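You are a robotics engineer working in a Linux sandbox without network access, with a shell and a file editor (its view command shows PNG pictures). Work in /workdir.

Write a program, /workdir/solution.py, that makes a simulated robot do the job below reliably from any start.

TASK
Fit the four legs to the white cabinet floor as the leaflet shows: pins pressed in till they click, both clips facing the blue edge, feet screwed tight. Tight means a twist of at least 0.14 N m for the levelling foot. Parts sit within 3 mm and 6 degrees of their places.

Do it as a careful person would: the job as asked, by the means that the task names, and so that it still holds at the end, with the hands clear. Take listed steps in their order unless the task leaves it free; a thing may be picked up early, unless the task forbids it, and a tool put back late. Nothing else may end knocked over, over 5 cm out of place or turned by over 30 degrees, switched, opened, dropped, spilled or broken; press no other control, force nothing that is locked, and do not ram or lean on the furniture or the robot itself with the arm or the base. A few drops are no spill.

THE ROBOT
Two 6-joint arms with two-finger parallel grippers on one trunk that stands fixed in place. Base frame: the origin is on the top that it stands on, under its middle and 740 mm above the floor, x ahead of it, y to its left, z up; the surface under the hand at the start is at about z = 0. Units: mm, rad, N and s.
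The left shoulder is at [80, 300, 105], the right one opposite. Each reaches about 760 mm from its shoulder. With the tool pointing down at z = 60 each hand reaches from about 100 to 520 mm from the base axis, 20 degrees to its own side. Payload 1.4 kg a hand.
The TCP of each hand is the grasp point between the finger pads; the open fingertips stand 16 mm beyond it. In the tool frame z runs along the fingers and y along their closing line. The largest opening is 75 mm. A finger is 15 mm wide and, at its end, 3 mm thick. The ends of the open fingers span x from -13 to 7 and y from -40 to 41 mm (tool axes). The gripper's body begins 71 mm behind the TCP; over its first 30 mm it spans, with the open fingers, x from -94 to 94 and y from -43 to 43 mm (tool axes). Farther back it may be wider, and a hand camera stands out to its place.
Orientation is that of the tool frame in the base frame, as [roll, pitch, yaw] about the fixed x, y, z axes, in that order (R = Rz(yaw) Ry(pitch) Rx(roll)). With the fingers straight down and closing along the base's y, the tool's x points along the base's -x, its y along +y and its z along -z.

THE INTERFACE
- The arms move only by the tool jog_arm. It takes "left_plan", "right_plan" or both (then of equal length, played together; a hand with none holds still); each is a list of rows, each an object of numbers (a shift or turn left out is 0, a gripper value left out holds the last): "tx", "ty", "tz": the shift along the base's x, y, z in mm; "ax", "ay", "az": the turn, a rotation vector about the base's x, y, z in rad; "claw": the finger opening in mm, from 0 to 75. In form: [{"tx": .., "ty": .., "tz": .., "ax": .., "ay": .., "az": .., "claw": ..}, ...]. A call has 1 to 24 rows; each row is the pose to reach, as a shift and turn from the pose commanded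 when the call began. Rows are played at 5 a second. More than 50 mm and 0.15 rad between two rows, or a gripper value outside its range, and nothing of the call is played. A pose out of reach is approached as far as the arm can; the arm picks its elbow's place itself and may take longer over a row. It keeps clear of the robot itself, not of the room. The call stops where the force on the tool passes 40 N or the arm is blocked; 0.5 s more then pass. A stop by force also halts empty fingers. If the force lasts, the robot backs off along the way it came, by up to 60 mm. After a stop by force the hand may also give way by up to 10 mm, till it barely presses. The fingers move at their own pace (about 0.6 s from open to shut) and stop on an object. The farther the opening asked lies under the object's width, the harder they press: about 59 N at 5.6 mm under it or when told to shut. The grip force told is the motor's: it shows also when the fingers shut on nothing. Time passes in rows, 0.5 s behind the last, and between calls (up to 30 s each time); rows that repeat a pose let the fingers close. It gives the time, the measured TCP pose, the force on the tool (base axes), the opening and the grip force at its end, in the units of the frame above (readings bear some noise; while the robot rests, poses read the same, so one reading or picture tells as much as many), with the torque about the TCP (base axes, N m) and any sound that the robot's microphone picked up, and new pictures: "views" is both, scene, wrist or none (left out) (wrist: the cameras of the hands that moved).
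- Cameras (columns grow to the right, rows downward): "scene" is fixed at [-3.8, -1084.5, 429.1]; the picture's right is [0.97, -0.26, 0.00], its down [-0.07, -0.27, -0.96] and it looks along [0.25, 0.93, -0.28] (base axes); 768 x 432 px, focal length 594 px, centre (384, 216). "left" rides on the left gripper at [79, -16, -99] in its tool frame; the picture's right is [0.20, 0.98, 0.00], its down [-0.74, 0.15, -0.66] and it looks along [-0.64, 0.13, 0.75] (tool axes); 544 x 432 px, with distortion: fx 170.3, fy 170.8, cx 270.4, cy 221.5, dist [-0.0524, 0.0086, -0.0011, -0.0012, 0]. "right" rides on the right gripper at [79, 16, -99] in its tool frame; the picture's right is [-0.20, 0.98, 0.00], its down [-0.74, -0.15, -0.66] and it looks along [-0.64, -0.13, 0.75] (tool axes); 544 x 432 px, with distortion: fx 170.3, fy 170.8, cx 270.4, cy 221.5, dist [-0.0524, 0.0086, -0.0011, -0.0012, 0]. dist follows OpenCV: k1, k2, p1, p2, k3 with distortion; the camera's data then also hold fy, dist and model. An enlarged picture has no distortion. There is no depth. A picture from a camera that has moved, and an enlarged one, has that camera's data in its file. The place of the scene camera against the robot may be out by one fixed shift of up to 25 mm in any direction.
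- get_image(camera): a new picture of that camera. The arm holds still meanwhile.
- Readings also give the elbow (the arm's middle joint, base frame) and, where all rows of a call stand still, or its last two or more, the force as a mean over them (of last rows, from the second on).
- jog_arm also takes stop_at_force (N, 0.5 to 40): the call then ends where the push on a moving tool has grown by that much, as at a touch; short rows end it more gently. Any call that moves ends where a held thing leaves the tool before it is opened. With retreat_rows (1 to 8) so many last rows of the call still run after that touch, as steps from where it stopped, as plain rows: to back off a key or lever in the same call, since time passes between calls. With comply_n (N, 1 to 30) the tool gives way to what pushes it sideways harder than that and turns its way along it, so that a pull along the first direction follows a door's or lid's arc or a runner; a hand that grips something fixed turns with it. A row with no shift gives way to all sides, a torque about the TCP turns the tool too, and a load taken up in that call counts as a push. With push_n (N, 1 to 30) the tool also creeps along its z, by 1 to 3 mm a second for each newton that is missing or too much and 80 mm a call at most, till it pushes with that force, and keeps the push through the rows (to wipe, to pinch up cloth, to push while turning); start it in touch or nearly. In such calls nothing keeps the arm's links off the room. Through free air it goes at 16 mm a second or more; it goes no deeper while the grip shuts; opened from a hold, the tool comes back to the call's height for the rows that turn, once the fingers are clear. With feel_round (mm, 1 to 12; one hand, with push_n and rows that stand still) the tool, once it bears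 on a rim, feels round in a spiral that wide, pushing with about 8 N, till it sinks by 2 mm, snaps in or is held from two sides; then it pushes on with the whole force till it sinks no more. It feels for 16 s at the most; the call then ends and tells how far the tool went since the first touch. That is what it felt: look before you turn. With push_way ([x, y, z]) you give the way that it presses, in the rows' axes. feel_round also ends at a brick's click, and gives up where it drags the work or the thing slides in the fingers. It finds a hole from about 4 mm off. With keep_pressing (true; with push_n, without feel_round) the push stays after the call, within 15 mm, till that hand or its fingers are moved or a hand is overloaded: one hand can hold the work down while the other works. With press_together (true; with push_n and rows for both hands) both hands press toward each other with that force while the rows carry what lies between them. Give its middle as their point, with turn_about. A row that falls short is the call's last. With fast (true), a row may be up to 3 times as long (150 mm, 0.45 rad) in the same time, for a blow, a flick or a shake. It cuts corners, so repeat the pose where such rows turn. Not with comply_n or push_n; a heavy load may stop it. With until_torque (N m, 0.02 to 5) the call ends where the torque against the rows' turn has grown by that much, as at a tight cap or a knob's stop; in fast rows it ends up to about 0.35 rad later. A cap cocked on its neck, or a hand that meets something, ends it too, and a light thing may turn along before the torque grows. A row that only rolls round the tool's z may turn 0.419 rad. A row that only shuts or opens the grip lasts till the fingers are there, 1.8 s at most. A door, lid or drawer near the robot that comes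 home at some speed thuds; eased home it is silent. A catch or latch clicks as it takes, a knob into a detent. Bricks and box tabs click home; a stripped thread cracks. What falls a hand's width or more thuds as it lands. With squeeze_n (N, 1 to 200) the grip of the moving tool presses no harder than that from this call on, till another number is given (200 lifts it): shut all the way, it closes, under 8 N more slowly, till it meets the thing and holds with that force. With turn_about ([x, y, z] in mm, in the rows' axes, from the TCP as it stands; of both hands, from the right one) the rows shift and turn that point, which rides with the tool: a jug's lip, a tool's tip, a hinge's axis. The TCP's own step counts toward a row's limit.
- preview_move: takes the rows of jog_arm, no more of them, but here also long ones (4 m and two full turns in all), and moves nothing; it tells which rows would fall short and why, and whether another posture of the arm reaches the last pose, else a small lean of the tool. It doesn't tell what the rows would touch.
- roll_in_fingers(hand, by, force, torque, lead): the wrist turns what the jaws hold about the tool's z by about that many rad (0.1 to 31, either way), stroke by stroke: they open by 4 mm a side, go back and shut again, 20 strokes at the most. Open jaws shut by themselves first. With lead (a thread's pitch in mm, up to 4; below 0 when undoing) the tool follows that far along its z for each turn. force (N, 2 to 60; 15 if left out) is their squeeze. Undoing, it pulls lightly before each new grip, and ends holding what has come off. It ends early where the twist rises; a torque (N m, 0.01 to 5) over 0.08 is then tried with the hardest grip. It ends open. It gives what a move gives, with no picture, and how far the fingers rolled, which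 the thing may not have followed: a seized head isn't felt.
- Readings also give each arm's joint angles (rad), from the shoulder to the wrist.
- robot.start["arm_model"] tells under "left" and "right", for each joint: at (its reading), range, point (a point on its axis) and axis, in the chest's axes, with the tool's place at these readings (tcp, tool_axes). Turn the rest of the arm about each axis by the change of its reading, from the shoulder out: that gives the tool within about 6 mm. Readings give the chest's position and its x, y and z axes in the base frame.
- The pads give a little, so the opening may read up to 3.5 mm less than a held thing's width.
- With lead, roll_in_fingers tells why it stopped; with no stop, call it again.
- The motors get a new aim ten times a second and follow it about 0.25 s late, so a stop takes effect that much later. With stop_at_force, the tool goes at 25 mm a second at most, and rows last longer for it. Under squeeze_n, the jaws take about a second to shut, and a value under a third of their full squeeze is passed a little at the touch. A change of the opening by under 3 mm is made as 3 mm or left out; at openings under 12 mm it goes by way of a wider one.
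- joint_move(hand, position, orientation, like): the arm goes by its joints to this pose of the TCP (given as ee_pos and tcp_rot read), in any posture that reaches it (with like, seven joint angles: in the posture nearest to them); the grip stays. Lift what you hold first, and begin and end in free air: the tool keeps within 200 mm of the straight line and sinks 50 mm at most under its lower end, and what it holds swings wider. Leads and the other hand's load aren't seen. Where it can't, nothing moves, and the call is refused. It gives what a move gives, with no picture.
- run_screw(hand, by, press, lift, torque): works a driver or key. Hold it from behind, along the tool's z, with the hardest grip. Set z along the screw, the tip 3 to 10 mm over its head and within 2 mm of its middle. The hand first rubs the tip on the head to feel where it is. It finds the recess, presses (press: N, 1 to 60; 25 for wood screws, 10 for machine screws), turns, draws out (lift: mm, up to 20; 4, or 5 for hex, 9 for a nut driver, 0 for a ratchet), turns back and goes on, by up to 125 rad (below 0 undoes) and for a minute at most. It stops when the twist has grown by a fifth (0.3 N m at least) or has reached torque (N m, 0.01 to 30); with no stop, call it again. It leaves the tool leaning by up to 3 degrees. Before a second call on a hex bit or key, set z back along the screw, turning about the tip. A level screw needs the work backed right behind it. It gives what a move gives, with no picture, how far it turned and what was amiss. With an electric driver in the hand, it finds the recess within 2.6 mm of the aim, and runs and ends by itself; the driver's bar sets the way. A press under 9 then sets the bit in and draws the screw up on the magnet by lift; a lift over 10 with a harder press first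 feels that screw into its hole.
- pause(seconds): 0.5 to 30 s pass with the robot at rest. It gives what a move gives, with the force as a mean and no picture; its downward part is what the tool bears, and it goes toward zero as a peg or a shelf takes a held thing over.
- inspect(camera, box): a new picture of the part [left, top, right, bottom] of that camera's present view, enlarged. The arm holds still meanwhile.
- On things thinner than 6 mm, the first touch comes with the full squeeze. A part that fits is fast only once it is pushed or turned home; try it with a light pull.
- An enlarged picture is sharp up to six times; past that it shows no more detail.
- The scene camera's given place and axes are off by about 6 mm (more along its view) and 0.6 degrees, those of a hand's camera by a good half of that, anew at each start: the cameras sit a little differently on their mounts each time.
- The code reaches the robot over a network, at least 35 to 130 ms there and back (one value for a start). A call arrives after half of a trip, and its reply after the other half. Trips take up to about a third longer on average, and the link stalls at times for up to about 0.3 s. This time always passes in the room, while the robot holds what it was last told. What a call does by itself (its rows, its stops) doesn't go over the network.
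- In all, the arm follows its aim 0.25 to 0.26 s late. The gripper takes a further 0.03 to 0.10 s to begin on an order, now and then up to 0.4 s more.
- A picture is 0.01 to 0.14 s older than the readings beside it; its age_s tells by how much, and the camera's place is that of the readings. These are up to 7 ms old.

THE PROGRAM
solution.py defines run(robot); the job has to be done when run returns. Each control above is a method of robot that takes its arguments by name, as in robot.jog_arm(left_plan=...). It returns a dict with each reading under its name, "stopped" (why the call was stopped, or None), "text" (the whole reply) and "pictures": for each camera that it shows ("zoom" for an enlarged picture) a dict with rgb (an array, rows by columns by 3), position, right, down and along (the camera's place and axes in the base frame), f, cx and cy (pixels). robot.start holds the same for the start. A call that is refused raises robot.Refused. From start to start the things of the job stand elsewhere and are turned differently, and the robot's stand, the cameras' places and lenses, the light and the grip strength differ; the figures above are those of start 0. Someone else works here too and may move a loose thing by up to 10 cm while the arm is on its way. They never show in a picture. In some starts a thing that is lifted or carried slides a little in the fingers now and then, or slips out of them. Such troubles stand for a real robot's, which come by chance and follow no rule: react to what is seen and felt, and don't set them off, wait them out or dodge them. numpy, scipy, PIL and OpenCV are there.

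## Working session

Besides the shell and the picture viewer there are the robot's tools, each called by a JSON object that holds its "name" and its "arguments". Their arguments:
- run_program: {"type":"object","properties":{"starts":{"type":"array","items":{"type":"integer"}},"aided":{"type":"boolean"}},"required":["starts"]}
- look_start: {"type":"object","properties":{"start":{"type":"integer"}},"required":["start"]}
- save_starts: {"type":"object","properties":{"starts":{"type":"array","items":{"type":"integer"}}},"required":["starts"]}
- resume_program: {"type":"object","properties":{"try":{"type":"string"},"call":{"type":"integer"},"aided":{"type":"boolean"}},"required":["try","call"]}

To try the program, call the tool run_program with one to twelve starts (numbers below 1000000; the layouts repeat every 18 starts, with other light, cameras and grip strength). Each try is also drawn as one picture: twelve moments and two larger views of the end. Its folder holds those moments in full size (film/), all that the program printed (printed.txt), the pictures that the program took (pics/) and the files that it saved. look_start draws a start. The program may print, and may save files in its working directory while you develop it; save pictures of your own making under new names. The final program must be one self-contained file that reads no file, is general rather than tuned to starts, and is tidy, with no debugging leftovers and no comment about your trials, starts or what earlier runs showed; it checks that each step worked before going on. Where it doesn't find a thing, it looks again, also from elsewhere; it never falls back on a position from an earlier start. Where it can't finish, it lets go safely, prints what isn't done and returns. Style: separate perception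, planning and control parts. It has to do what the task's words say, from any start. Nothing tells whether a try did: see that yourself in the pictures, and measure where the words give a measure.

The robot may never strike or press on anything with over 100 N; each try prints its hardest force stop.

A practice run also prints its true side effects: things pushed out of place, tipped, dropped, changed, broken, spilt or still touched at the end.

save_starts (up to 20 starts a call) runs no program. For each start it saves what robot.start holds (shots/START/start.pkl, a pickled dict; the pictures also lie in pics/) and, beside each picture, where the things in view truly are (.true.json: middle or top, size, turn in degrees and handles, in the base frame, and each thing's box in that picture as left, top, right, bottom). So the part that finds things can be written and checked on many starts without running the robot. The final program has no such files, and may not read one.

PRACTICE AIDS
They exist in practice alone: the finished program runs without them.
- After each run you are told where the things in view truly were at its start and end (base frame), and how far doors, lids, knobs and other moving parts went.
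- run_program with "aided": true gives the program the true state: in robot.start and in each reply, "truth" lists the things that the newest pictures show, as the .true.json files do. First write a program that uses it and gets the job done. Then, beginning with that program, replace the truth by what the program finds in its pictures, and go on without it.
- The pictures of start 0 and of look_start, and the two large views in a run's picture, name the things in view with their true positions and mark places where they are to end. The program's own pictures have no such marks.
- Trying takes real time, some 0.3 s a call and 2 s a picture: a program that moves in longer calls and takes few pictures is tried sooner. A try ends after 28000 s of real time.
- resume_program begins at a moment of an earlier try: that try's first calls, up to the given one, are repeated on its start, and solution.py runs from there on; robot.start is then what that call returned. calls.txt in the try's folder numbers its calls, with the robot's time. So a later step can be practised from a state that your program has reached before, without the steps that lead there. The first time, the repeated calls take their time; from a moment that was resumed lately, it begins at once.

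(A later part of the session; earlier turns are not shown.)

```bash
cd /workdir && cat src/10_geometry.py src/20_shapes.py
```

```text
"""Fit four legs to a cabinet floor: sockets, pins, tubes, toe kick clips and levelling feet."""

import copy
import functools
import itertools
from dataclasses import dataclass

import cv2
import numpy as np
from scipy.ndimage import distance_transform_edt, gaussian_filter1d
from scipy.optimize import linear_sum_assignment
from scipy.sparse import coo_matrix
from scipy.sparse.csgraph import dijkstra
from scipy.spatial import cKDTree
from scipy.spatial.transform import Rotation

# ======================================================================================
# Geometry
# ======================================================================================

UP = np.array([0.0, 0.0, 1.0])
TOOL_DOWN = np.diag([-1.0, 1.0, -1.0])
LEVER = 200.0  # mm per rad, to weigh turns against shifts


def turn(vector):
    return Rotation.from_rotvec(vector).as_matrix()


def turn_vector(matrix):
    return Rotation.from_matrix(matrix).as_rotvec()


def pose(rotation=np.eye(3), position=(0.0, 0.0, 0.0)):
    rotation, position = np.asarray(rotation, float), np.asarray(position, float)
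    out = np.zeros(np.broadcast_shapes(rotation.shape[:-2], position.shape[:-1]) + (4, 4))
    out[..., :3, :3], out[..., :3, 3], out[..., 3, 3] = rotation, position, 1.0
    return out


def upright(position, yaw=0.0):
    return pose(turn(np.multiply.outer(yaw, UP)), position)


def shifted(frame, shift):
    return pose(frame[..., :3, :3], frame[..., :3, 3] + np.asarray(shift, float))


def nudged(frame, step):
    """The frame shifted by step[:3] and turned about its origin by step[3:] / LEVER."""
    return pose(turn(step[3:] / LEVER) @ frame[:3, :3], frame[:3, 3] + step[:3])


def difference(a, b):
    """The step that nudges frame b onto frame a."""
    spin = turn_vector(a[..., :3, :3] @ np.swapaxes(b[..., :3, :3], -1, -2))
    return np.concatenate([a[..., :3, 3] - b[..., :3, 3], LEVER * spin], -1)


def carry(frame, points):
    return points @ np.swapaxes(frame[..., :3, :3], -1, -2) + frame[..., None, :3, 3]


def inverse(frame):
    return np.linalg.inv(frame)


def length(vectors):
    return np.linalg.norm(vectors, axis=-1)


def unit(vectors):
    return vectors / (length(vectors)[..., None] + 1e-12)


def gap_to_segment(points, start, end):
    run = end - start
    along = np.clip(((points - start) * run).sum(-1) / (run * run).sum(-1), 0, 1)
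    return length(points - start - along[..., None] * run)


def orthonormal(matrix):
    u, _, v = np.linalg.svd(matrix)
    return u @ v


def yaw_of(frame):
    return np.arctan2(frame[1, 0] - frame[0, 1], frame[0, 0] + frame[1, 1])


def tilt_of(frame):
    return np.arccos(np.clip(frame[2, 2], -1, 1))


def bearing(vectors):
    return np.arctan2(vectors[..., 1], vectors[..., 0])


def wrapped(angle):
    return (angle + np.pi) % (2 * np.pi) - np.pi


def hand_axes(yaw, lean=0.0):
    """Fingers down, closing level; a positive lean swings the wrist toward the camera's side."""
    yaw, lean = np.broadcast_arrays(yaw, lean)
    return Rotation.from_euler("ZY", np.stack([yaw, -lean], -1)).as_matrix() @ TOOL_DOWN


def in_batches(function, rows, size):
    return np.concatenate([function(batch) for batch in np.array_split(rows, 1 + len(rows) // size)])


def gauss_newton(residual, x, rounds, step=1e-3):
    for _ in range(rounds):
        r = residual(x)
        jacobian = np.stack([(residual(x + step * e) - r) / step for e in np.eye(len(x))], 1)
        x = x - np.linalg.lstsq(jacobian, r, rcond=None)[0]
    return x


class Kinematics:
    """One arm's chain, with the corrections that turn its readings into true poses."""

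    JOINTS = [0, 1, 3, 4, 5, 6]
    STIFFNESS = np.array([80.0, 80, 80, 10, 10, 10])  # N m per rad
    # Joint offsets, sag per N m, camera mount, stand: expected values and their spread.
    EXPECTED = np.array([0, 0.5, 1.1, 0, 0, 0] + [0.1, 0, 1.9, 2.2] + [0] * 6 + [0, 0, 0, 0, -2.2, 0])
    SPREAD = np.array([2.5, 1.5, 2, 10, 8, 10] + [0.1, 0.1, 0.6, 0.6] + [2.3] * 3 + [1.1] * 3
                      + [18, 10, 3, 0.8, 0.6, 0.4])

    def __init__(self, start, side):
        model, chest = start["arm_model"][side], np.array(start["chest position"], float)
        self.sign = 1.0 if side == "left" else -1.0
        self.home = np.array(model["at"])[self.JOINTS]
        self.limits = np.array(model["range"])[self.JOINTS]
        self.points = np.array(model["point"])[self.JOINTS] + chest
        self.axes = unit(np.array(model["axis"])[self.JOINTS])
        self.tool = pose(orthonormal(np.array(model["tool_axes"]).T), np.array(model["tcp"]) + chest)
        self.base = self.points[0, :2]
        self.cross = np.cross(self.axes[:, None], np.eye(3)).transpose(0, 2, 1)
        s = self.sign
        view = np.array([[0.204 * s, 0.979, 0], [-0.738, 0.153 * s, -0.657], [-0.643, 0.134 * s, 0.754]])
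        self.nominal_mount = pose(orthonormal(view.T), [79, -16 * s, -99])
        self.set_errors(self.EXPECTED)

    def set_errors(self, errors):
        self.errors = errors
        self.mount = nudged(self.nominal_mount, errors[10:16])
        self.stand = nudged(pose(position=self.points[0]), errors[16:]) @ pose(position=-self.points[0])

    def links(self, q):
        """How each link is displaced from its place at the start, for joint angles q."""
        angle = (np.asarray(q) - self.home)[..., None, None]
        spin = np.eye(3) + np.sin(angle) * self.cross + (1 - np.cos(angle)) * (self.cross @ self.cross)
        out = pose(spin, self.points - (spin @ self.points[..., None])[..., 0])
        for i in range(1, 6):
            out[..., i, :, :] = out[..., i - 1, :, :] @ out[..., i, :, :]
        return out

    def joint_lines(self, links):
        spin = links[..., :3, :3]
        return ((spin @ self.points[..., None])[..., 0] + links[..., :3, 3],
                (spin @ self.axes[..., None])[..., 0])

    def bent(self, q):
        """The angles that the joints truly stand at when they read q."""
        links = self.links(q)
        p, a = self.joint_lines(links)
        tcp = (links[..., 5, :, :] @ self.tool)[..., :3, 3]
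        centres = np.stack([(p[..., 1, :] + p[..., 2, :]) / 2, (p[..., 2, :] + p[..., 3, :]) / 2,
                            p[..., 4, :], 0.7 * p[..., 5, :] + 0.3 * tcp], -2)
        borne = np.array([[1.4, 1, 0.45, 1], [0, 1, 0.45, 1], [0, 0, 0.45, 1], [0, 0, 0, 1]]) * 9.81e-3
        moment = borne @ centres - borne.sum(1)[:, None] * p[..., 1:5, :]
        out = q + self.errors[:6] / LEVER
        out[..., 1:5] += (np.cross(moment, -UP) * a[..., 1:5, :]).sum(-1) * self.errors[6:10] / LEVER
        return out

    def read_pose(self, q):
        return self.links(q)[..., 5, :, :] @ self.tool

    def true_links(self, q):
        return self.stand @ self.links(self.bent(q))

    def true_pose(self, q):
        return self.true_links(q)[..., 5, :, :] @ self.tool

    def strain(self, q, force, point):
        """How far the joints' aim must lie beyond their reading for a point of the tool to push down with a force."""
        links = self.true_links(q)
        p, a = self.joint_lines(links)
        arms = carry(links[..., 5, :, :] @ self.tool, point[None]) - p
        return (np.cross(arms, -force * UP) * a).sum(-1) / 1000 / self.STIFFNESS

    def room(self, q):
        """How far (rad) the joints are from their ends, less a margin."""
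        return np.minimum(np.minimum(q - self.limits[:, 0], self.limits[:, 1] - q).min(-1), q[..., 2] - 0.4) - 0.025

    def toward(self, q, goal):
        """One Newton step of the joints toward read poses, and by how much these were missed before."""
        links = self.links(q)
        p, a = self.joint_lines(links)
        now = links[..., 5, :, :] @ self.tool
        miss = difference(goal, now)
        jac = np.concatenate([np.cross(a, now[..., None, :3, 3] - p), LEVER * a], -1)
        step = np.linalg.solve(jac @ np.swapaxes(jac, -1, -2) + np.eye(6), jac @ miss[..., None])
        return q + np.clip(step[..., 0], -0.2, 0.2), length(miss)

    def solve(self, targets):
        """Joint readings for true tool poses, and the room left to the joints' ends (rad; below 0 if out of reach)."""
        goal = inverse(self.stand) @ np.asarray(targets).reshape(-1, 4, 4)
        q = self._closed_form(goal)
        for _ in range(3):
            q, miss = self.toward(q, goal)
        q = 2 * q - self.bent(q)
        shape = np.shape(targets)[:-2]
        return q.reshape(shape + (6,)), np.where(miss < 1.0, self.room(q), -1.0).reshape(shape)

    def _closed_form(self, goal):
        """Elbow-up angles for a turret, three parallel joints and a two-axis wrist."""
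        p, a = self.points, self.axes
        centre = p[5] + a[5] * ((p[4] - p[5]) @ a[5])
        motion = goal @ inverse(self.tool)
        wrist = carry(motion, centre[None])[:, 0]
        swing = wrapped(bearing(wrist[:, :2] - self.base) - bearing(centre[:2] - self.base))
        axes = np.stack([a[1], a[4], np.cross(a[1], a[4])], 1)
        rest = axes.T @ turn(-swing[:, None] * UP) @ motion[:, :3, :3] @ axes
        pitch, side, roll = Rotation.from_matrix(rest).as_euler("XYZ").T

        def flat(point):
            return np.hypot(*(point[..., :2] - self.base).T) + 1j * point[..., 2]

        upper, fore = flat(p[2]) - flat(p[1]), flat(p[3]) - flat(p[2])
        span = flat(wrist) - (flat(centre) - flat(p[3])) * np.exp(-1j * pitch) - flat(p[1])
        far = np.clip(np.abs(span), 60, abs(upper) + abs(fore) - 1)
        lift = np.arccos(np.clip((far ** 2 + abs(upper) ** 2 - abs(fore) ** 2) / (2 * far * abs(upper)), -1, 1))
        new_upper = abs(upper) * np.exp(1j * (np.angle(span) + lift))
        first, second = -np.angle(new_upper / upper), -np.angle((span - new_upper) / fore)
        return self.home + np.stack([swing * a[0, 2], first, second - first, pitch - second, side,
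                                     roll * np.sign(axes[:, 2] @ a[5])], 1)


# ======================================================================================
# Shapes of the things and of the hand
# ======================================================================================

BOARD_HALF, BOARD_TOP, BLUE_FROM, HOLE_RADIUS = 135.0, 18.0, -124.25, 10.5
HOLES = np.array([[-85.0, -85, 0], [-85, 85, 0], [85, -85, 0], [85, 85, 0]])  # the first two at the blue edge
GREEN, WHITE, GREY, DARK, BLUE, YELLOW, OTHER = (1 << bit for bit in range(7))


def ring(radius, height, count=16):
    angle = np.arange(count) * 2 * np.pi / count
    return np.stack([radius * np.cos(angle), radius * np.sin(angle), np.full(count, float(height))], 1)


def lattice(*lines):
    return np.array(list(itertools.product(*map(np.atleast_1d, lines))), float)


def box_corners(low, high):
    return lattice(*zip(low, high))


class Board:
    """The top of the cabinet floor; its blue edge lies toward -x."""

    patches = [(lattice((-112, 0, 120), (-120, 0, 120), BOARD_TOP), WHITE),
               (lattice(-131, np.linspace(-120, 120, 5), 14), BLUE),
               (np.vstack([lattice((-160, 165), (-80, 80), 0), lattice((-80, 80), (-160, 160), 0)]), GREEN | DARK)]
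    hulls = [box_corners((-BOARD_HALF - 2, -BOARD_HALF, 0), (BOARD_HALF, BOARD_HALF, BOARD_TOP))]

    def __init__(self):
        along = np.linspace(-0.96, 0.96, 60)[:, None]
        middle, half = (BOARD_HALF + BLUE_FROM) / 2, (BOARD_HALF - BLUE_FROM) / 2
        sides = [((BLUE_FROM, 0), (0, BOARD_HALF), (-1, 0)), ((BOARD_HALF, 0), (0, BOARD_HALF), (1, 0)),
                 ((middle, BOARD_HALF), (half, 0), (0, 1)), ((middle, -BOARD_HALF), (half, 0), (0, -1))]
        points = [a + along * b for a, b, _ in sides] + [(hole + ring(HOLE_RADIUS, 0, 20))[:, :2] for hole in HOLES]
        darker = [np.tile(n, (60, 1)) for _, _, n in sides] + [-ring(1, 0, 20)[:, :2] for _ in HOLES]
        self.points = np.c_[np.vstack(points), np.full(sum(map(len, points)), BOARD_TOP)]
        self.darker = np.c_[np.vstack(darker), np.zeros(len(self.points))]
        self.painted = (np.arange(len(self.points)) < 60) | (np.arange(len(self.points)) >= 240)

    def contours(self, eye):
        """Points on the edges that show from the eye, their tangents, and the way to the darker side."""
        shows = self.painted | (((eye - self.points) * self.darker).sum(1) < 0)
        return self.points[shows], np.cross(UP, self.darker[shows]), self.darker[shows]


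class Hole:
    """One hole of the cabinet floor, about its own axis."""

    def contours(self, eye):
        out = ring(1, 0, 90)
        return out * HOLE_RADIUS + UP * BOARD_TOP, np.cross(UP, out), -out


class Leaflet:
    """The sheet that leans back behind the work, about the middle of its lower edge."""

    HALF, SLOPE = 210.0, 297.0 * np.array([np.sin(0.5), 0, np.cos(0.5)])
    patches = [(lattice(0, np.linspace(-200, 200, 6), 0) + SLOPE * 0.04, WHITE),
               (lattice(0, (-202, 202), 0) + SLOPE * 0.3, WHITE),
               (lattice(-9, np.linspace(-190, 190, 6), 0), GREEN),
               (lattice((0, 25), (-220, 220), 0), GREEN | DARK)]
    hulls = [lattice(0, (-HALF, HALF), 0).repeat(2, 0) + np.outer([0, 1, 0, 1], SLOPE)]

    def contours(self, eye):
        along, side = np.linspace(0.03, 0.97, 40)[:, None], np.array([0, self.HALF, 0])
        points = np.vstack([side * (2 * along - 1), side + along * self.SLOPE, along * self.SLOPE - side])
        return (points, unit(np.repeat([side, self.SLOPE, self.SLOPE], 40, 0)),
                unit(np.repeat([-self.SLOPE, side, -side], 40, 0)))


class Turned:
    """A round part. Its section runs counter-clockwise in (radius, height); marks are changes of colour."""

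    def __init__(self, section, marks=(), solids=(), plates=()):
        self.section = np.array(section, float)
        self.marks, self.solids, self.plates = marks, solids, plates
        self.radius, self.height = self.section.max(0)
        self.spacing = min(1.5, self.radius / 10)
        self.hulls = [np.vstack([ring(r, low), ring(r, high)]) for r, low, high in solids]
        self.hulls += [box_corners(*plate) for plate in plates]
        self.corners = np.vstack(self.hulls or [ring(self.radius, self.height)])
        filled = np.zeros((int(self.height * 8) + 9, int(self.radius * 8) + 9), np.uint8)
        cv2.fillPoly(filled, [np.round(self.section * 8 + 4).astype(np.int32)], 1)
        filled[:, :4] = filled[:, 4:5]
        self.filled = cv2.erode(filled, np.ones((3, 3), np.uint8)) > 0

    def contains(self, points):
        r = np.clip(np.hypot(points[..., 0], points[..., 1]) * 8 + 4.5, 0, self.filled.shape[1] - 1).astype(int)
        z = np.clip(points[..., 2] * 8 + 4.5, 0, self.filled.shape[0] - 1).astype(int)
        inside = self.filled[z, r]
        for low, high in self.plates:
            inside |= ((points > np.add(low, 0.2)) & (points < np.subtract(high, 0.2))).all(-1)
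        return inside

    def hides(self, points, eye):
        steps = np.r_[0.6:6:0.6, 6:max(self.height, 2 * self.radius) * 1.3:1.5]
        return self.contains(points[:, None] + unit(eye - points)[:, None] * steps[:, None]).any(1)

    def contours(self, eye):
        v, spacing = self.section, self.spacing
        run = np.roll(v, -1, 0) - v
        normal = unit(np.c_[run[:, 1], -run[:, 0]])
        far = np.hypot(eye[0], eye[1])
        points, tangents = [], []
        for i, (r, z) in enumerate(v):
            (nr, nz), (pr, pz) = normal[i], normal[i - 1]
            if r > 0:
                out = ring(1, 0, max(16, int(2 * np.pi * r / spacing)))
                toward = out @ eye - r
                faces, before = nr * toward + nz * (eye[2] - z) > 0, pr * toward + pz * (eye[2] - z) > 0
                keep = (faces != before) & (pr * nz - pz * nr > 0) | faces & before & (i in self.marks)
                points.append(out[keep] * r + UP * z)
                tangents.append(np.cross(UP, out[keep]))
            graze = (r - nz * (eye[2] - z) / nr) / max(far, 1e-6) if nr > 0.2 else 2
            count = int(np.hypot(*run[i]) / spacing)
            if abs(graze) < 1 and count > 1:
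                line = v[i] + run[i] * ((np.arange(count) + 0.5) / count)[:, None]
                for angle in bearing(eye) + np.arccos(graze) * np.array([-1, 1]):
                    frame = np.array([[np.cos(angle), np.sin(angle), 0], UP])
                    points.append(line @ frame)
                    tangents.append(np.tile(unit(run[i]) @ frame, (count, 1)))
        for low, high in self.plates[:1]:
            self._plate_outline(np.array(low, float), np.array(high, float), eye, spacing, points, tangents)
        points, tangents = np.vstack(points), np.vstack(tangents)
        shows = ~self.hides(points, eye)
        return points[shows], tangents[shows], np.zeros((shows.sum(), 3))

    @staticmethod
    def _plate_outline(low, high, eye, spacing, points, tangents):
        for axis, a, b in ((0, 1, 2), (1, 0, 2), (2, 0, 1)):
            for at_a, at_b in itertools.product((low, high), repeat=2):
                faces = [eye[k] < low[k] if at is low else eye[k] > high[k] for k, at in ((a, at_a), (b, at_b))]
                if faces[0] != faces[1]:
                    line = np.arange(low[axis] + spacing, high[axis] - spacing / 2, spacing)
                    edge = np.zeros((len(line), 3))
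                    edge[:, axis], edge[:, a], edge[:, b] = line, at_a[a], at_b[b]
                    points.append(edge)
                    tangents.append(np.tile(np.eye(3)[axis], (len(line), 1)))


class ClipPlate:
    """The plate of a clip without its ring."""

    def contours(self, eye):
        points, tangents, darker = CLIP.shape.contours(eye)
        keep = points[:, 0] < -CLIP.shape.radius - 2
        return points[keep], tangents[keep], darker[keep]


@dataclass(eq=False)
class Kind:
    """A kind of part. Heights are those of its lowest point, above the table."""
    name: str
    shape: Turned
    patches: list  # points of the standing part and around it, with the colours that they show
    colours: int
    tilts: tuple  # degrees, at which it comes to rest when it has fallen over
    holes: tuple  # the legs that get one
    width: float  # between the fingers
    hold: float  # where the pads take it, above its lowest point
    clear: float  # as it just passes over the leg
    entry: float  # as it meets the mouth that it goes into
    seat: float  # when it is home
    top: float  # the opening that sets the fingertips on its top
    host: "Kind" = None
    rest: float = 0.0  # as it is laid out

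    def bounds(self, margin):
        """Points around the part, however it is turned about its axis, a margin outside it."""
        radius = length(self.shape.corners[:, :2]).max() + margin
        return np.vstack([ring(radius, -margin / 2), ring(radius, self.shape.height + margin / 2)])

    def resting(self, tilt):
        """The part's pose as it lies at a tilt, with its middle above the origin."""
        spin = turn([0, tilt, 0])
        return pose(spin, [-spin[0, 2] * self.shape.height / 2, 0, -(self.shape.corners @ spin[2]).min()])

    @property
    def heap(self):
        """Patches for the part as it lies any way round, about the place under its middle."""
        radius, far = self.shape.radius, np.hypot(self.shape.radius, self.shape.height / 2)
        return [(np.vstack([ring(0.45 * radius, 0.8 * radius, 8), [0, 0, 0.8 * radius]]), self.colours),
                (ring(far + 6, 0, 12), (GREEN | WHITE | GREY | BLUE | OTHER) & ~self.colours)]


BOARD, HOLE, LEAFLET = Board(), Hole(), Leaflet()
SOCKET = Kind(
    "socket",
    Turned([(4.3, 0), (9, 0), (10, 1), (10, 11), (28, 11), (28, 15), (27, 16), (21.6, 16), (21.6, 34.1), (20.7, 35),
            (18.3, 35), (16.5, 33.2), (16.5, 16), (6, 16), (4.3, 14.3)],
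           marks=range(5, 15), solids=[(10, 0, 11), (28, 11, 16), (21.6, 16, 35)]),
    [(np.vstack([ring(19, 35, 6), ring(25, 16, 6), ring(0, 25, 1)]), DARK), (ring(35, 0, 10), GREEN | WHITE)],
    colours=DARK, tilts=(31.5, 108.5, 180), holes=(0, 1, 2, 3),
    width=43.2, hold=28, clear=18, entry=18, seat=7, top=36)
PIN = Kind(
    "pin",
    Turned([(0, 0), (3, 0), (4, 1), (4, 14), (8, 14), (8, 28), (8.25, 29), (8.25, 42), (8, 43), (7, 44), (0, 44)],
           marks=(9,), solids=[(4, 0, 14), (8.25, 14, 44)]),
    [(lattice(0, 0, (20, 30, 40)), YELLOW), (ring(15, 40, 6), GREEN | WHITE | GREY | DARK | OTHER)],
    colours=YELLOW, tilts=(90,), holes=(0, 1, 2, 3),
    width=16.5, hold=38, clear=42, entry=23, seat=9, top=0, host=SOCKET, rest=5)
TUBE = Kind(
    "tube",
    Turned([(12.4, 0), (15, 0), (16, 1), (16, 72.2), (16, 79), (15, 80), (13.6, 80), (12.4, 78.8), (12.4, 71.8)],
           marks=(3, 5, 6, 7, 8), solids=[(16, 0, 80)]),
    [(lattice(0, 0, (5, 25, 45, 60)), DARK), (ring(14, 79, 8), GREY), (ring(25, 0, 8), GREEN | WHITE)],
    colours=DARK, tilts=(90,), holes=(0, 1, 2, 3),
    width=32, hold=58, clear=53, entry=42, seat=23, top=26, host=SOCKET)
CLIP = Kind(
    "clip",
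    Turned([(16.6, 0.8), (20.6, 0.8), (20.6, 13.1), (16.6, 13.1)], marks=(2, 3), solids=[(20.6, 0, 14)],
           plates=[((-30, -20.8, -0.2), (-26.3, 20.8, 13)), ((-26.3, -5.5, 0.8), (-19.5, 5.5, 13))]),
    [(ring(18.6, 12, 10), GREY | DARK), (ring(4, 0, 3), GREEN | WHITE), (ring(38, 0, 8), GREEN | WHITE)],
    colours=GREY | DARK, tilts=(-90,), holes=(0, 1),
    width=41.2, hold=11.5, clear=103, entry=102.2, seat=41.5, top=36, host=TUBE)
FOOT = Kind(
    "foot",
    Turned([(0, 0), (10, 0), (11.5, 1.5), (11.5, 26), (24.9, 26), (24.9, 37.1), (23.9, 38.1), (20, 38.1), (20, 38.5),
            (0, 38.5)], marks=(8,), solids=[(11.5, 0, 26), (25, 26, 38.5)]),
    [(ring(15, 38.5, 6), GREY | WHITE), (ring(24, 35, 8), DARK), (ring(33, 0, 8), GREEN | WHITE)],
    colours=GREY | DARK, tilts=(61.5, 90, 180), holes=(0, 1, 2, 3),
    width=49.8, hold=31, clear=103, entry=103, seat=78.7, top=0, host=TUBE)
KINDS = (SOCKET, PIN, TUBE, CLIP, FOOT)  # in the leaflet's order

PIN_HEAD = Turned([(0, 15)] + [(8, 15)] + PIN.shape.section[5:].tolist(), marks=(5,))  # what shows of it in a hole
TUBE_OVER_CLIP = [np.vstack([ring(16, 32), ring(16, 80)])]
CLIP_FACE = 30.0  # from the ring's axis to the outside of its plate
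CLIP_RING, CLIP_PLATE = Turned(CLIP.shape.section, CLIP.shape.marks), ClipPlate()
THREAD_START, THREAD_PITCH = 88.0, 3.0  # a foot's height as its thread takes, and its travel in a turn
RACK_RADIUS, RACK_TOP = 31.0, 20.0  # the pins' rack about each pin
RACK = [np.vstack([ring(RACK_RADIUS, 0), ring(RACK_RADIUS, RACK_TOP)])]
ARM_BASE = [box_corners((-38, -102, 0), (38, 102, 15)), np.vstack([ring(38, 0), ring(38, 70)])]

PAD = np.array([0.0, 0.0, 8.0])  # the middle between the finger pads, in the tool frame
FINGERTIPS = np.array([0.0, 0.0, 16.0])
# A finger by its sections in the tool frame: z, rear x, front x, thickness.
FINGER = np.array([[16, -6, 7, 3], [0, -15, 7, 6], [-20, -30, 8, 12], [-40, -56, 9, 20], [-55, -94, 10, 26],
                   [-71, -94, 10, 26]], float)


def finger_sections(gap, side):
    return np.array([[(x, side * (gap / 2 + y), z) for x in (rear, front) for y in (0, thick)]
                     for z, rear, front, thick in FINGER])


def hand_hulls(gap):
    """Convex pieces of the hand as its own camera sees it, in the tool frame."""
    hulls = [box_corners((-94, -45, -101), (10, 45, -66)), box_corners((-74, -30, -170), (-14, 30, -101))]
    for cuts in (finger_sections(gap, -1), finger_sections(gap, 1)):
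        hulls += [np.vstack(pair) for pair in zip(cuts, cuts[1:])]
    return hulls


def hand_cloud(gap, sign):
    """Balls (x, y, z, radius) in the tool frame that stand for the hand's surface."""
    points = [lattice(np.linspace(-94, 10, 6), np.linspace(-45, 45, 5), -66), lattice((-94, 10), (-45, 0, 45), -101)]
    for cuts in (finger_sections(gap, -1), finger_sections(gap, 1)):
        points += [np.linspace(a, b, 4, endpoint=False).reshape(-1, 3) for a, b in zip(cuts[:4], cuts[1:5])]
        points += [cuts[4], cuts[5]]
    points = np.vstack(points)
    balls = [(85, -16 * sign, -105, 19), (60, -10 * sign, -118, 16), (30, 0, -112, 18), (-44, 0, -130, 34),
             (-44, 0, -190, 62)]
    return np.vstack([np.c_[points, np.zeros(len(points))], balls])
```

```bash
cd /workdir && cat src/30_vision.py
```

```text
# ======================================================================================
# Perception
# ======================================================================================

class View:
    """A picture of a hand's camera, with that camera's true pose."""

    def __init__(self, picture, kinematics, q):
        self.kinematics, self.q = kinematics, q
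        self.image = picture["rgb"]
        self.size = np.array(self.image.shape[1::-1])
        self.focal = np.array([picture["f"], picture.get("fy", picture["f"])])
        self.centre = np.array([picture["cx"], picture["cy"]]) - 0.5
        self.lens = np.array(picture.get("dist", np.zeros(5)), float)
        self.hidden = np.zeros(self.image.shape[:2], np.uint8)
        self.colours = None
        self.relocate()

    def relocate(self):
        """Work out the camera's pose from the arm's newest calibration."""
        self.hand = self.kinematics.true_pose(self.q)
        self.camera = self.hand @ self.kinematics.mount

    def distance(self, frame):
        return length(frame[..., :3, 3] - self.camera[:3, 3])

    def project(self, points):
        local = (points - self.camera[:3, 3]) @ self.camera[:3, :3]
        depth = np.maximum(local[..., 2], 0.3 * length(local) + 1e-6)
        x, y = local[..., 0] / depth, local[..., 1] / depth
        k1, k2, p1, p2 = self.lens[:4]
        r2 = x * x + y * y
        gain = 1 + k1 * r2 + k2 * r2 * r2
        return self.centre + self.focal * np.stack([x * gain + 2 * p1 * x * y + p2 * (r2 + 2 * x * x),
                                                    y * gain + p1 * (r2 + 2 * y * y) + 2 * p2 * x * y], -1)

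    def scale(self, point):
        """Pixels per mm at the point."""
        return self.focal[0] / max(30.0, (point - self.camera[:3, 3]) @ self.camera[:3, 2])

    def ahead(self, points):
        return unit(points - self.camera[:3, 3]) @ self.camera[:3, 2] > 0.3

    def without(self, things, margin):
        """The view less the pixels that these (frame, convex pieces) cover, and margin mm around them."""
        view = copy.copy(self)
        view.hidden = self.hidden.copy()
        for frame, hulls in things:
            for hull in hulls:
                points = carry(frame, hull)
                points = ((points[:, None] + points) / 2).reshape(-1, 3) if len(hull) <= 8 else points
                if self.ahead(points).any():
                    outline = cv2.convexHull(np.round(self.project(points)).astype(np.int32))
                    cv2.fillPoly(view.hidden, [outline], 1)
                    cv2.polylines(view.hidden, [outline], True, 1, 1 + int(2 * margin * self.scale(points.mean(0))))
        return view

    def shows(self, pixels, border=4):
        inside = ((pixels > border) & (pixels < self.size - 1 - border)).all(-1)
        return inside & (self.at(self.hidden, pixels) == 0)

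    def at(self, layer, pixels):
        index = np.clip(pixels + 0.5, 0, self.size - 1).astype(int)
        return layer[index[..., 1], index[..., 0]]

    def outline(self, shape, frame):
        """The shape's edges that should show: points in its frame, pixels, normals, and whether these point to dark."""
        points, tangents, darker = shape.contours(carry(inverse(frame), self.camera[None, :3, 3])[0])
        pixels = self.project(carry(frame, points))
        run = unit(self.project(carry(frame, points + 0.1 * tangents)) - pixels)
        normals = np.c_[-run[:, 1], run[:, 0]]
        sign = np.sign(((self.project(carry(frame, points + 0.1 * darker)) - pixels) * normals).sum(1))
        normals[sign < 0] *= -1
        keep = self.shows(pixels)
        return points[keep], pixels[keep], normals[keep], sign[keep] != 0

    def edges(self, pixels, normals, signed, reach):
        """How far along each normal the best edge lies, and how distinct it is (0 to 1)."""
        steps = np.arange(-reach - 2.5, reach + 2.51, 0.5)
        image, colours = self.image.astype(np.float32), 0
        for aside in (-1, 0, 1):
            grid = (pixels + aside * normals[:, ::-1] * [-1, 1])[:, None] + steps[:, None] * normals[:, None]
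            colours = colours + cv2.remap(image, grid.astype(np.float32), None, cv2.INTER_LINEAR,
                                          borderMode=cv2.BORDER_REPLICATE) / 3
        slope = 2 * gaussian_filter1d(colours, 1.5, axis=1, order=1)[:, 4:-4]
        strength = np.where(signed[:, None], np.maximum(-slope[..., 0], 0), np.sqrt((slope ** 2).mean(-1)))
        before, middle, after = strength[:, :-2], strength[:, 1:-1], strength[:, 2:]
        contrast = middle / (colours.mean(-1)[:, 5:-5] + 30)
        peaks = contrast * ((middle >= before) & (middle > after))
        best = (np.sqrt(peaks) * np.exp(-0.5 * (steps[5:-5] / reach) ** 2)).argmax(1)
        row = np.arange(len(best))
        a, b, c = before[row, best], middle[row, best], after[row, best]
        offset = steps[5:-5][best] + np.clip(0.25 * (a - c) / np.minimum(a - 2 * b + c, -1e-6), -0.5, 0.5)
        return offset, np.clip((peaks[row, best] - 0.02) / 0.08, 0, 1)

    def edge_field(self, width):
        """The picture's structure tensor, blurred over so many pixels."""
        smooth = cv2.GaussianBlur(np.log(self.image.astype(np.float32) + 30), None, width)
        slopes = np.stack([cv2.Sobel(smooth, -1, 1, 0), cv2.Sobel(smooth, -1, 0, 1)], -1) * np.float32(width / 8)
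        slopes[self.hidden > 0] = 0
        return np.einsum("...ca,...cb->...ab", slopes, slopes) / 3

    def scores(self, shape, frame, candidates, field):
        """How much more of the shape's outline lies on edges than would by chance, for poses near the frame."""
        points, _, normals, _ = self.outline(shape, frame)
        every = max(1, len(points) // 120)

        def score(frames):
            seen = self.at(field, self.project(carry(frames, points[::every])))
            across = np.einsum("...pab,pa,pb->...p", seen, normals[::every], normals[::every])
            along = np.maximum(seen[..., 0, 0] + seen[..., 1, 1] - across, 0)
            match = np.sqrt(np.clip((np.sqrt(np.abs(across)) - np.sqrt(along)) / 0.15, 0, 1))
            return (match - Fit.CHANCE).sum(-1) * every

        return in_batches(score, candidates, 600)


class Fit:
    """A shape's pose, fitted to the edges of some views. spread: its prior root covariance, as steps of nudged()."""

    CHANCE, ENOUGH = 0.3, 0.45  # shares of an outline on edges: where there is no such thing, and to count as seen

    def __init__(self, shape, views, prior, spread, start=None, reaches=(4, 3, 2, 1.5, 1.5)):
        self.frame = prior if start is None else start
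        stiffness = np.linalg.inv(spread @ spread.T)
        self.support, self.count, self.information = 0.0, 0, np.zeros((6, 6))
        for reach in reaches:
            found = [self._matches(shape, view, reach) for view in views]
            jac, miss, weight = (np.concatenate(column) for column in zip(*found))
            if len(miss) < 12:
                self.support, self.count = 0.0, 0
                break
            step, off, width = np.zeros(6), difference(self.frame, prior), max(0.45, reach / 4)
            for _ in range(4):
                trust = weight / (1 + ((miss - jac @ step) / width) ** 2) ** 1.5
                self.information = (jac.T * trust) @ jac / (1.5 * width) ** 2
                step = np.linalg.solve(self.information + stiffness,
                                       (jac.T * trust) @ miss / (1.5 * width) ** 2 - stiffness @ off)
            self.frame = nudged(self.frame, step)
            agree = np.minimum(1, 2 * weight) * (np.abs(miss - jac @ step) < 0.8)
            self.support, self.count = agree.mean(), agree.sum()
        self.doubt = np.sqrt(np.diag(np.linalg.inv(self.information + stiffness)))

    @property
    def merit(self):
        return self.count * (1 - self.CHANCE / max(self.support, 0.01))

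    def convinces(self, count):
        return self.support >= self.ENOUGH and self.count >= count

    def _matches(self, shape, view, reach):
        points, pixels, normals, signed = view.outline(shape, self.frame)
        if not len(points):
            return np.zeros((0, 6)), np.zeros(0), np.zeros(0)
        miss, weight = view.edges(pixels, normals, signed, reach)
        moved = np.stack([view.project(carry(nudged(self.frame, 0.01 * e), points)) for e in np.eye(6)], -1)
        return ((moved - pixels[..., None]) * normals[..., None]).sum(1) / 0.01, miss, weight


def spread(shift, tilt, yaw=0.01, axes=np.eye(3)):
    """Root covariance of a pose: mm along the axes, degrees about the first two and about the third."""
    out = np.zeros((6, 6))
    out[:3, :3] = axes * shift
    out[3:, 3:] = axes * np.radians(np.r_[np.broadcast_to(tilt, 2), yaw]) * LEVER
    return out


def around(frame, ways, step):
    """The poses on a grid about the frame; each of the ways is a step of nudged() that reaches to the grid's end."""
    lines = [np.linspace(-1, 1, 1 + 2 * int(np.ceil(length(way[:3]) / step + length(way[3:]) / 6)))
             for way in ways]
    steps = np.stack(np.meshgrid(*lines), -1).reshape(-1, len(ways)) @ np.array(ways)
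    return pose(turn(steps[:, 3:] / LEVER) @ frame[:3, :3], frame[:3, 3] + steps[:, :3])


def locate(shape, view, priors, doubt, ways, step=0.8):
    """The best of several fits, begun at the likeliest poses of grids about one or more priors."""
    priors, starts = np.reshape(priors, (-1, 4, 4)), []
    field = view.edge_field(max(1.0, 0.56 * step * view.scale(priors[0, :3, 3])))
    for prior in priors:
        candidates = around(prior, ways, step)
        scores = view.scores(shape, prior, candidates, field)
        for _ in range(3 if len(priors) == 1 else 1):
            starts.append((scores.max(), prior, candidates[scores.argmax()]))
            scores[length(difference(candidates, starts[-1][2]) * [1, 1, 1, 0.2, 0.2, 0.2]) < 1.3] = -np.inf
    reaches = np.maximum(step * np.array([5, 3.7, 2.5, 1.5, 0]), 1.5)
    return max((Fit(shape, [view], prior, doubt, start, reaches)
                for _, prior, start in sorted(starts, key=lambda start: -start[0])[:8]), key=lambda fit: fit.merit)


def colour_classes(image):
    """What each pixel of a wide picture looks like; the grey gripper at its lower edge gives the white balance."""
    light = np.log(cv2.GaussianBlur(image.astype(np.float32), None, 0.7) + 4)
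    tint = np.stack([light[..., 1] - light[..., 0], light[..., 1] - light[..., 2]], -1)
    rows, columns = image.shape[:2]
    tint -= np.median(tint[-rows // 8:, columns * 4 // 9:columns * 5 // 9].reshape(-1, 2), 0)
    cool, warm, light = tint[..., 0], tint[..., 1], light.mean(-1)
    green = (cool > 0.06) & (warm > 0.04) & (warm < 0.45)
    light -= np.percentile(light[green], 60) if green.sum() > 2000 else np.median(light)
    plain = (np.abs(cool) < 0.16) & (np.abs(warm) < 0.25)
    return np.select([(warm > 0.85) & (cool > -0.35), (cool > 0.2) & (warm < 0), green & (light > -0.85),
                      light < -0.55, plain & (light > 0.25), plain],
                     [YELLOW, BLUE, GREEN, DARK, WHITE, GREY], OTHER).astype(np.uint8)


def likeness(views, patches, frames):
    """How well the colours seen agree with a thing's patches (0 to 1), for each frame; near views count more."""
    def score(frames):
        weights = np.array([view.distance(frames) ** -3.0 for view in views])
        total = np.ones(len(frames))
        for points, colours in patches:
            agree, seen, points = [], [], carry(frames, points)
            for view in views:
                pixels = view.project(points)
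                shows = view.shows(pixels, 1)
                agree.append((shows & (view.at(view.colours, pixels) & colours > 0)).mean(-1))
                seen.append(shows.mean(-1))
            unseen = 0.15 * (weights * (np.array(seen) > 0)).max(0) + 1e-12
            total *= (weights * agree).sum(0) / ((weights * seen).sum(0) + unseen)
        return total ** (1 / len(patches))

    return in_batches(score, frames, 3000)


def likeliest(views, patches, frames):
    scores = likeness(views, patches, frames)
    return frames[scores.argmax()], scores.max()


def table_grid(low, high, step, yaws=0.0):
    grid = lattice(np.arange(low[0], high[0] + 0.1, step), np.arange(low[1], high[1] + 0.1, step), yaws)
    return upright(grid * [1, 1, 0], grid[:, 2])


def find_board(view, near=None):
    """The cabinet floor in one wide picture, sought all over the table unless it is known to be near a pose."""
    reaches = (12, 8, 5, 3, 2, 2)
    if near is None:
        eye, reaches = view.camera[:2, 3], (25, 17) + reaches
        near, score = likeliest([view], BOARD.patches, table_grid(eye - 480, eye + 480, 24, np.arange(24) * np.pi / 12))
        if score < 0.4:
            return None
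        frames = near @ table_grid((-24, -24), (24, 24), 6, np.radians(np.arange(-9, 10, 3)))
        near = likeliest([view], BOARD.patches, frames)[0]
    fit = Fit(BOARD, [view], near, spread(25, 4, 5), reaches=reaches)
    return fit if fit.support > 0.7 and fit.count > 90 and fit.doubt.max() < 2.5 else None


def find_leaflet(views, board):
    """The leaflet, which faces the robot from behind the floor."""
    frames = upright(board[:3, 3]) @ table_grid((140, -240), (300, 240), 12, np.radians(np.arange(-20, 21, 4)))
    best = likeliest(views, LEAFLET.patches, frames)[0]
    frames = best @ table_grid((-12, -20), (12, 20), 4, np.radians(np.arange(-4, 5)))
    best = likeliest(views, LEAFLET.patches, frames)[0]
    return Fit(LEAFLET, views, best, spread([5, 5, 0.1], [0.01, 1], 1.5, best[:3, :3]), reaches=(4, 3, 2)).frame


def find_plate(view, ring_fit):
    """A clip, given the fit of its ring: the turn at which its plate shows. Unconvincing if it shows at none."""
    if not ring_fit.convinces(25):
        return ring_fit
    turns = ring_fit.frame @ upright(np.zeros(3), np.radians(np.arange(0, 360, 10)))
    plate = locate(CLIP_PLATE, view, turns, spread(0.4, 0.7, 5), [np.r_[0, 0, 0, UP * LEVER * 0.09]])
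    if not plate.convinces(18):
        return Fit(CLIP.shape, [], plate.frame, spread(1, 1), reaches=())
    return Fit(CLIP.shape, [view], plate.frame, spread(1, 0.7, 3))


def find_resting(kind, view, near, reach):
    """A loose part within reach mm of a pose."""
    ways = list(np.eye(6)[:2] * reach)
    if tilt_of(near) > 0.1:
        return locate(kind.shape, view, near, spread([reach, reach, 2], 3, 4), ways + [np.eye(6)[5] * LEVER * 0.06])
    fit = locate({PIN: PIN_HEAD, CLIP: CLIP_RING}.get(kind, kind.shape), view, near, spread([reach, reach, 1.5], 0.5), ways)
    return find_plate(view, fit) if kind is CLIP else fit


def find_fallen(kind, view, place, tilts):
    """A part near a place, standing or lying at one of the tilts (degrees), at any turn."""
    priors = [upright(place, np.radians(np.arange(0, 360, 5 if tilt % 180 or kind is CLIP else 360)))
              @ kind.resting(np.radians(tilt)) for tilt in (0, *tilts)]
    return locate(kind.shape, view, np.concatenate(priors), spread([12, 12, 4], 5, 5), np.eye(6)[:2] * 16, 1.6)


def find_on_leg(kind, view, near):
    """A round part on a leg's axis, at about the height of a pose."""
    return locate(PIN_HEAD if kind is PIN else kind.shape, view, near, spread([2.5, 2.5, 8], 1),
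                  list(np.eye(6)[:3] * [[2.4], [2.4], [10]]))


def find_clip_on_leg(view, near):
    """A clip on a leg's axis, at any turn."""
    return find_plate(view, locate(CLIP_RING, view, near, spread([1, 1, 4], 1), np.eye(6)[:3] * [[0.8], [0.8], [4]]))


def find_held(kind, view, grip, reach, swings=(0,)):
    """A part between the fingers, within reach mm of where grip (its pose in the tool frame) has it.

    swings: the angles (degrees) by which it may have turned about the pads.
    """
    axes = view.hand[:3, :3]
    ways = [np.r_[axis * far, 0, 0, 0] for axis, far in zip(axes.T, (reach, 1.5, reach))]
    doubt = spread([reach, 1.5, reach], 1, 3 if kind is CLIP else 0.01, (view.hand @ grip)[:3, :3])
    doubt[:3, :3] = axes * [reach, 1.5, reach]
    doubt = np.c_[doubt, np.r_[0, 0, 0, axes[:, 1] * np.radians(min(reach / 2, 3)) * LEVER]]
    swung = pose(turn(np.outer(np.radians(swings), [0, 1, 0])), PAD) @ pose(position=-PAD)
    return locate(kind.shape, view, view.hand @ swung @ grip, doubt, ways, 0.8 if len(swings) == 1 else 1.5)


def tidied(kind, frame):
    """A measured pose, less the turn of a round part about its axis and any slight tilt."""
    tilt = tilt_of(frame)
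    if tilt < 0.15:
        return upright(frame[:3, 3], yaw_of(frame) if kind is CLIP else 0.0)
    if kind is CLIP:
        return frame
    if tilt > np.pi - 0.15:
        return pose(TOOL_DOWN, frame[:3, 3])
    return upright(frame[:3, 3], bearing(frame[:3, 2])) @ pose(turn([0, tilt, 0]))


def sighting(view, fit):
    """A fit of the floor as evidence on the arm: its pose in the camera, and a weight for steps away from it."""
    lever = np.eye(6)
    lever[:3, 3:] = np.cross(fit.frame[:3, 3] - view.camera[:3, 3], np.eye(3)) / LEVER
    covariance = np.linalg.inv(fit.information + 1e-4 * np.eye(6)) + 0.4 ** 2 * lever @ lever.T
    return view.q, inverse(view.camera) @ fit.frame, np.linalg.inv(np.linalg.cholesky(covariance))


def calibrate(kinematics, sightings, board, board_known):
    """Fit the arm's errors to its sightings of the floor. Returns the floor's pose and the worst misfit."""
    q, seen, weights = map(np.array, zip(*sightings))
    count = len(kinematics.errors)

    def placed(x):
        return upright([x[-3], x[-2], 0], x[-1] / LEVER)

    def residual(x):
        kinematics.set_errors(x[:count])
        miss = difference(kinematics.true_pose(q) @ kinematics.mount @ seen, placed(x))
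        return np.r_[(weights @ miss[..., None]).ravel(), (x[:count] - kinematics.EXPECTED) / kinematics.SPREAD,
                     (x[count:] - first[count:]) * (10.0 if board_known else 1e-3)]

    first = np.r_[kinematics.errors, board[:2, 3], yaw_of(board) * LEVER]
    best = gauss_newton(residual, first, 4)
    return placed(best), np.abs(residual(best)[:6 * len(q)]).max()
```

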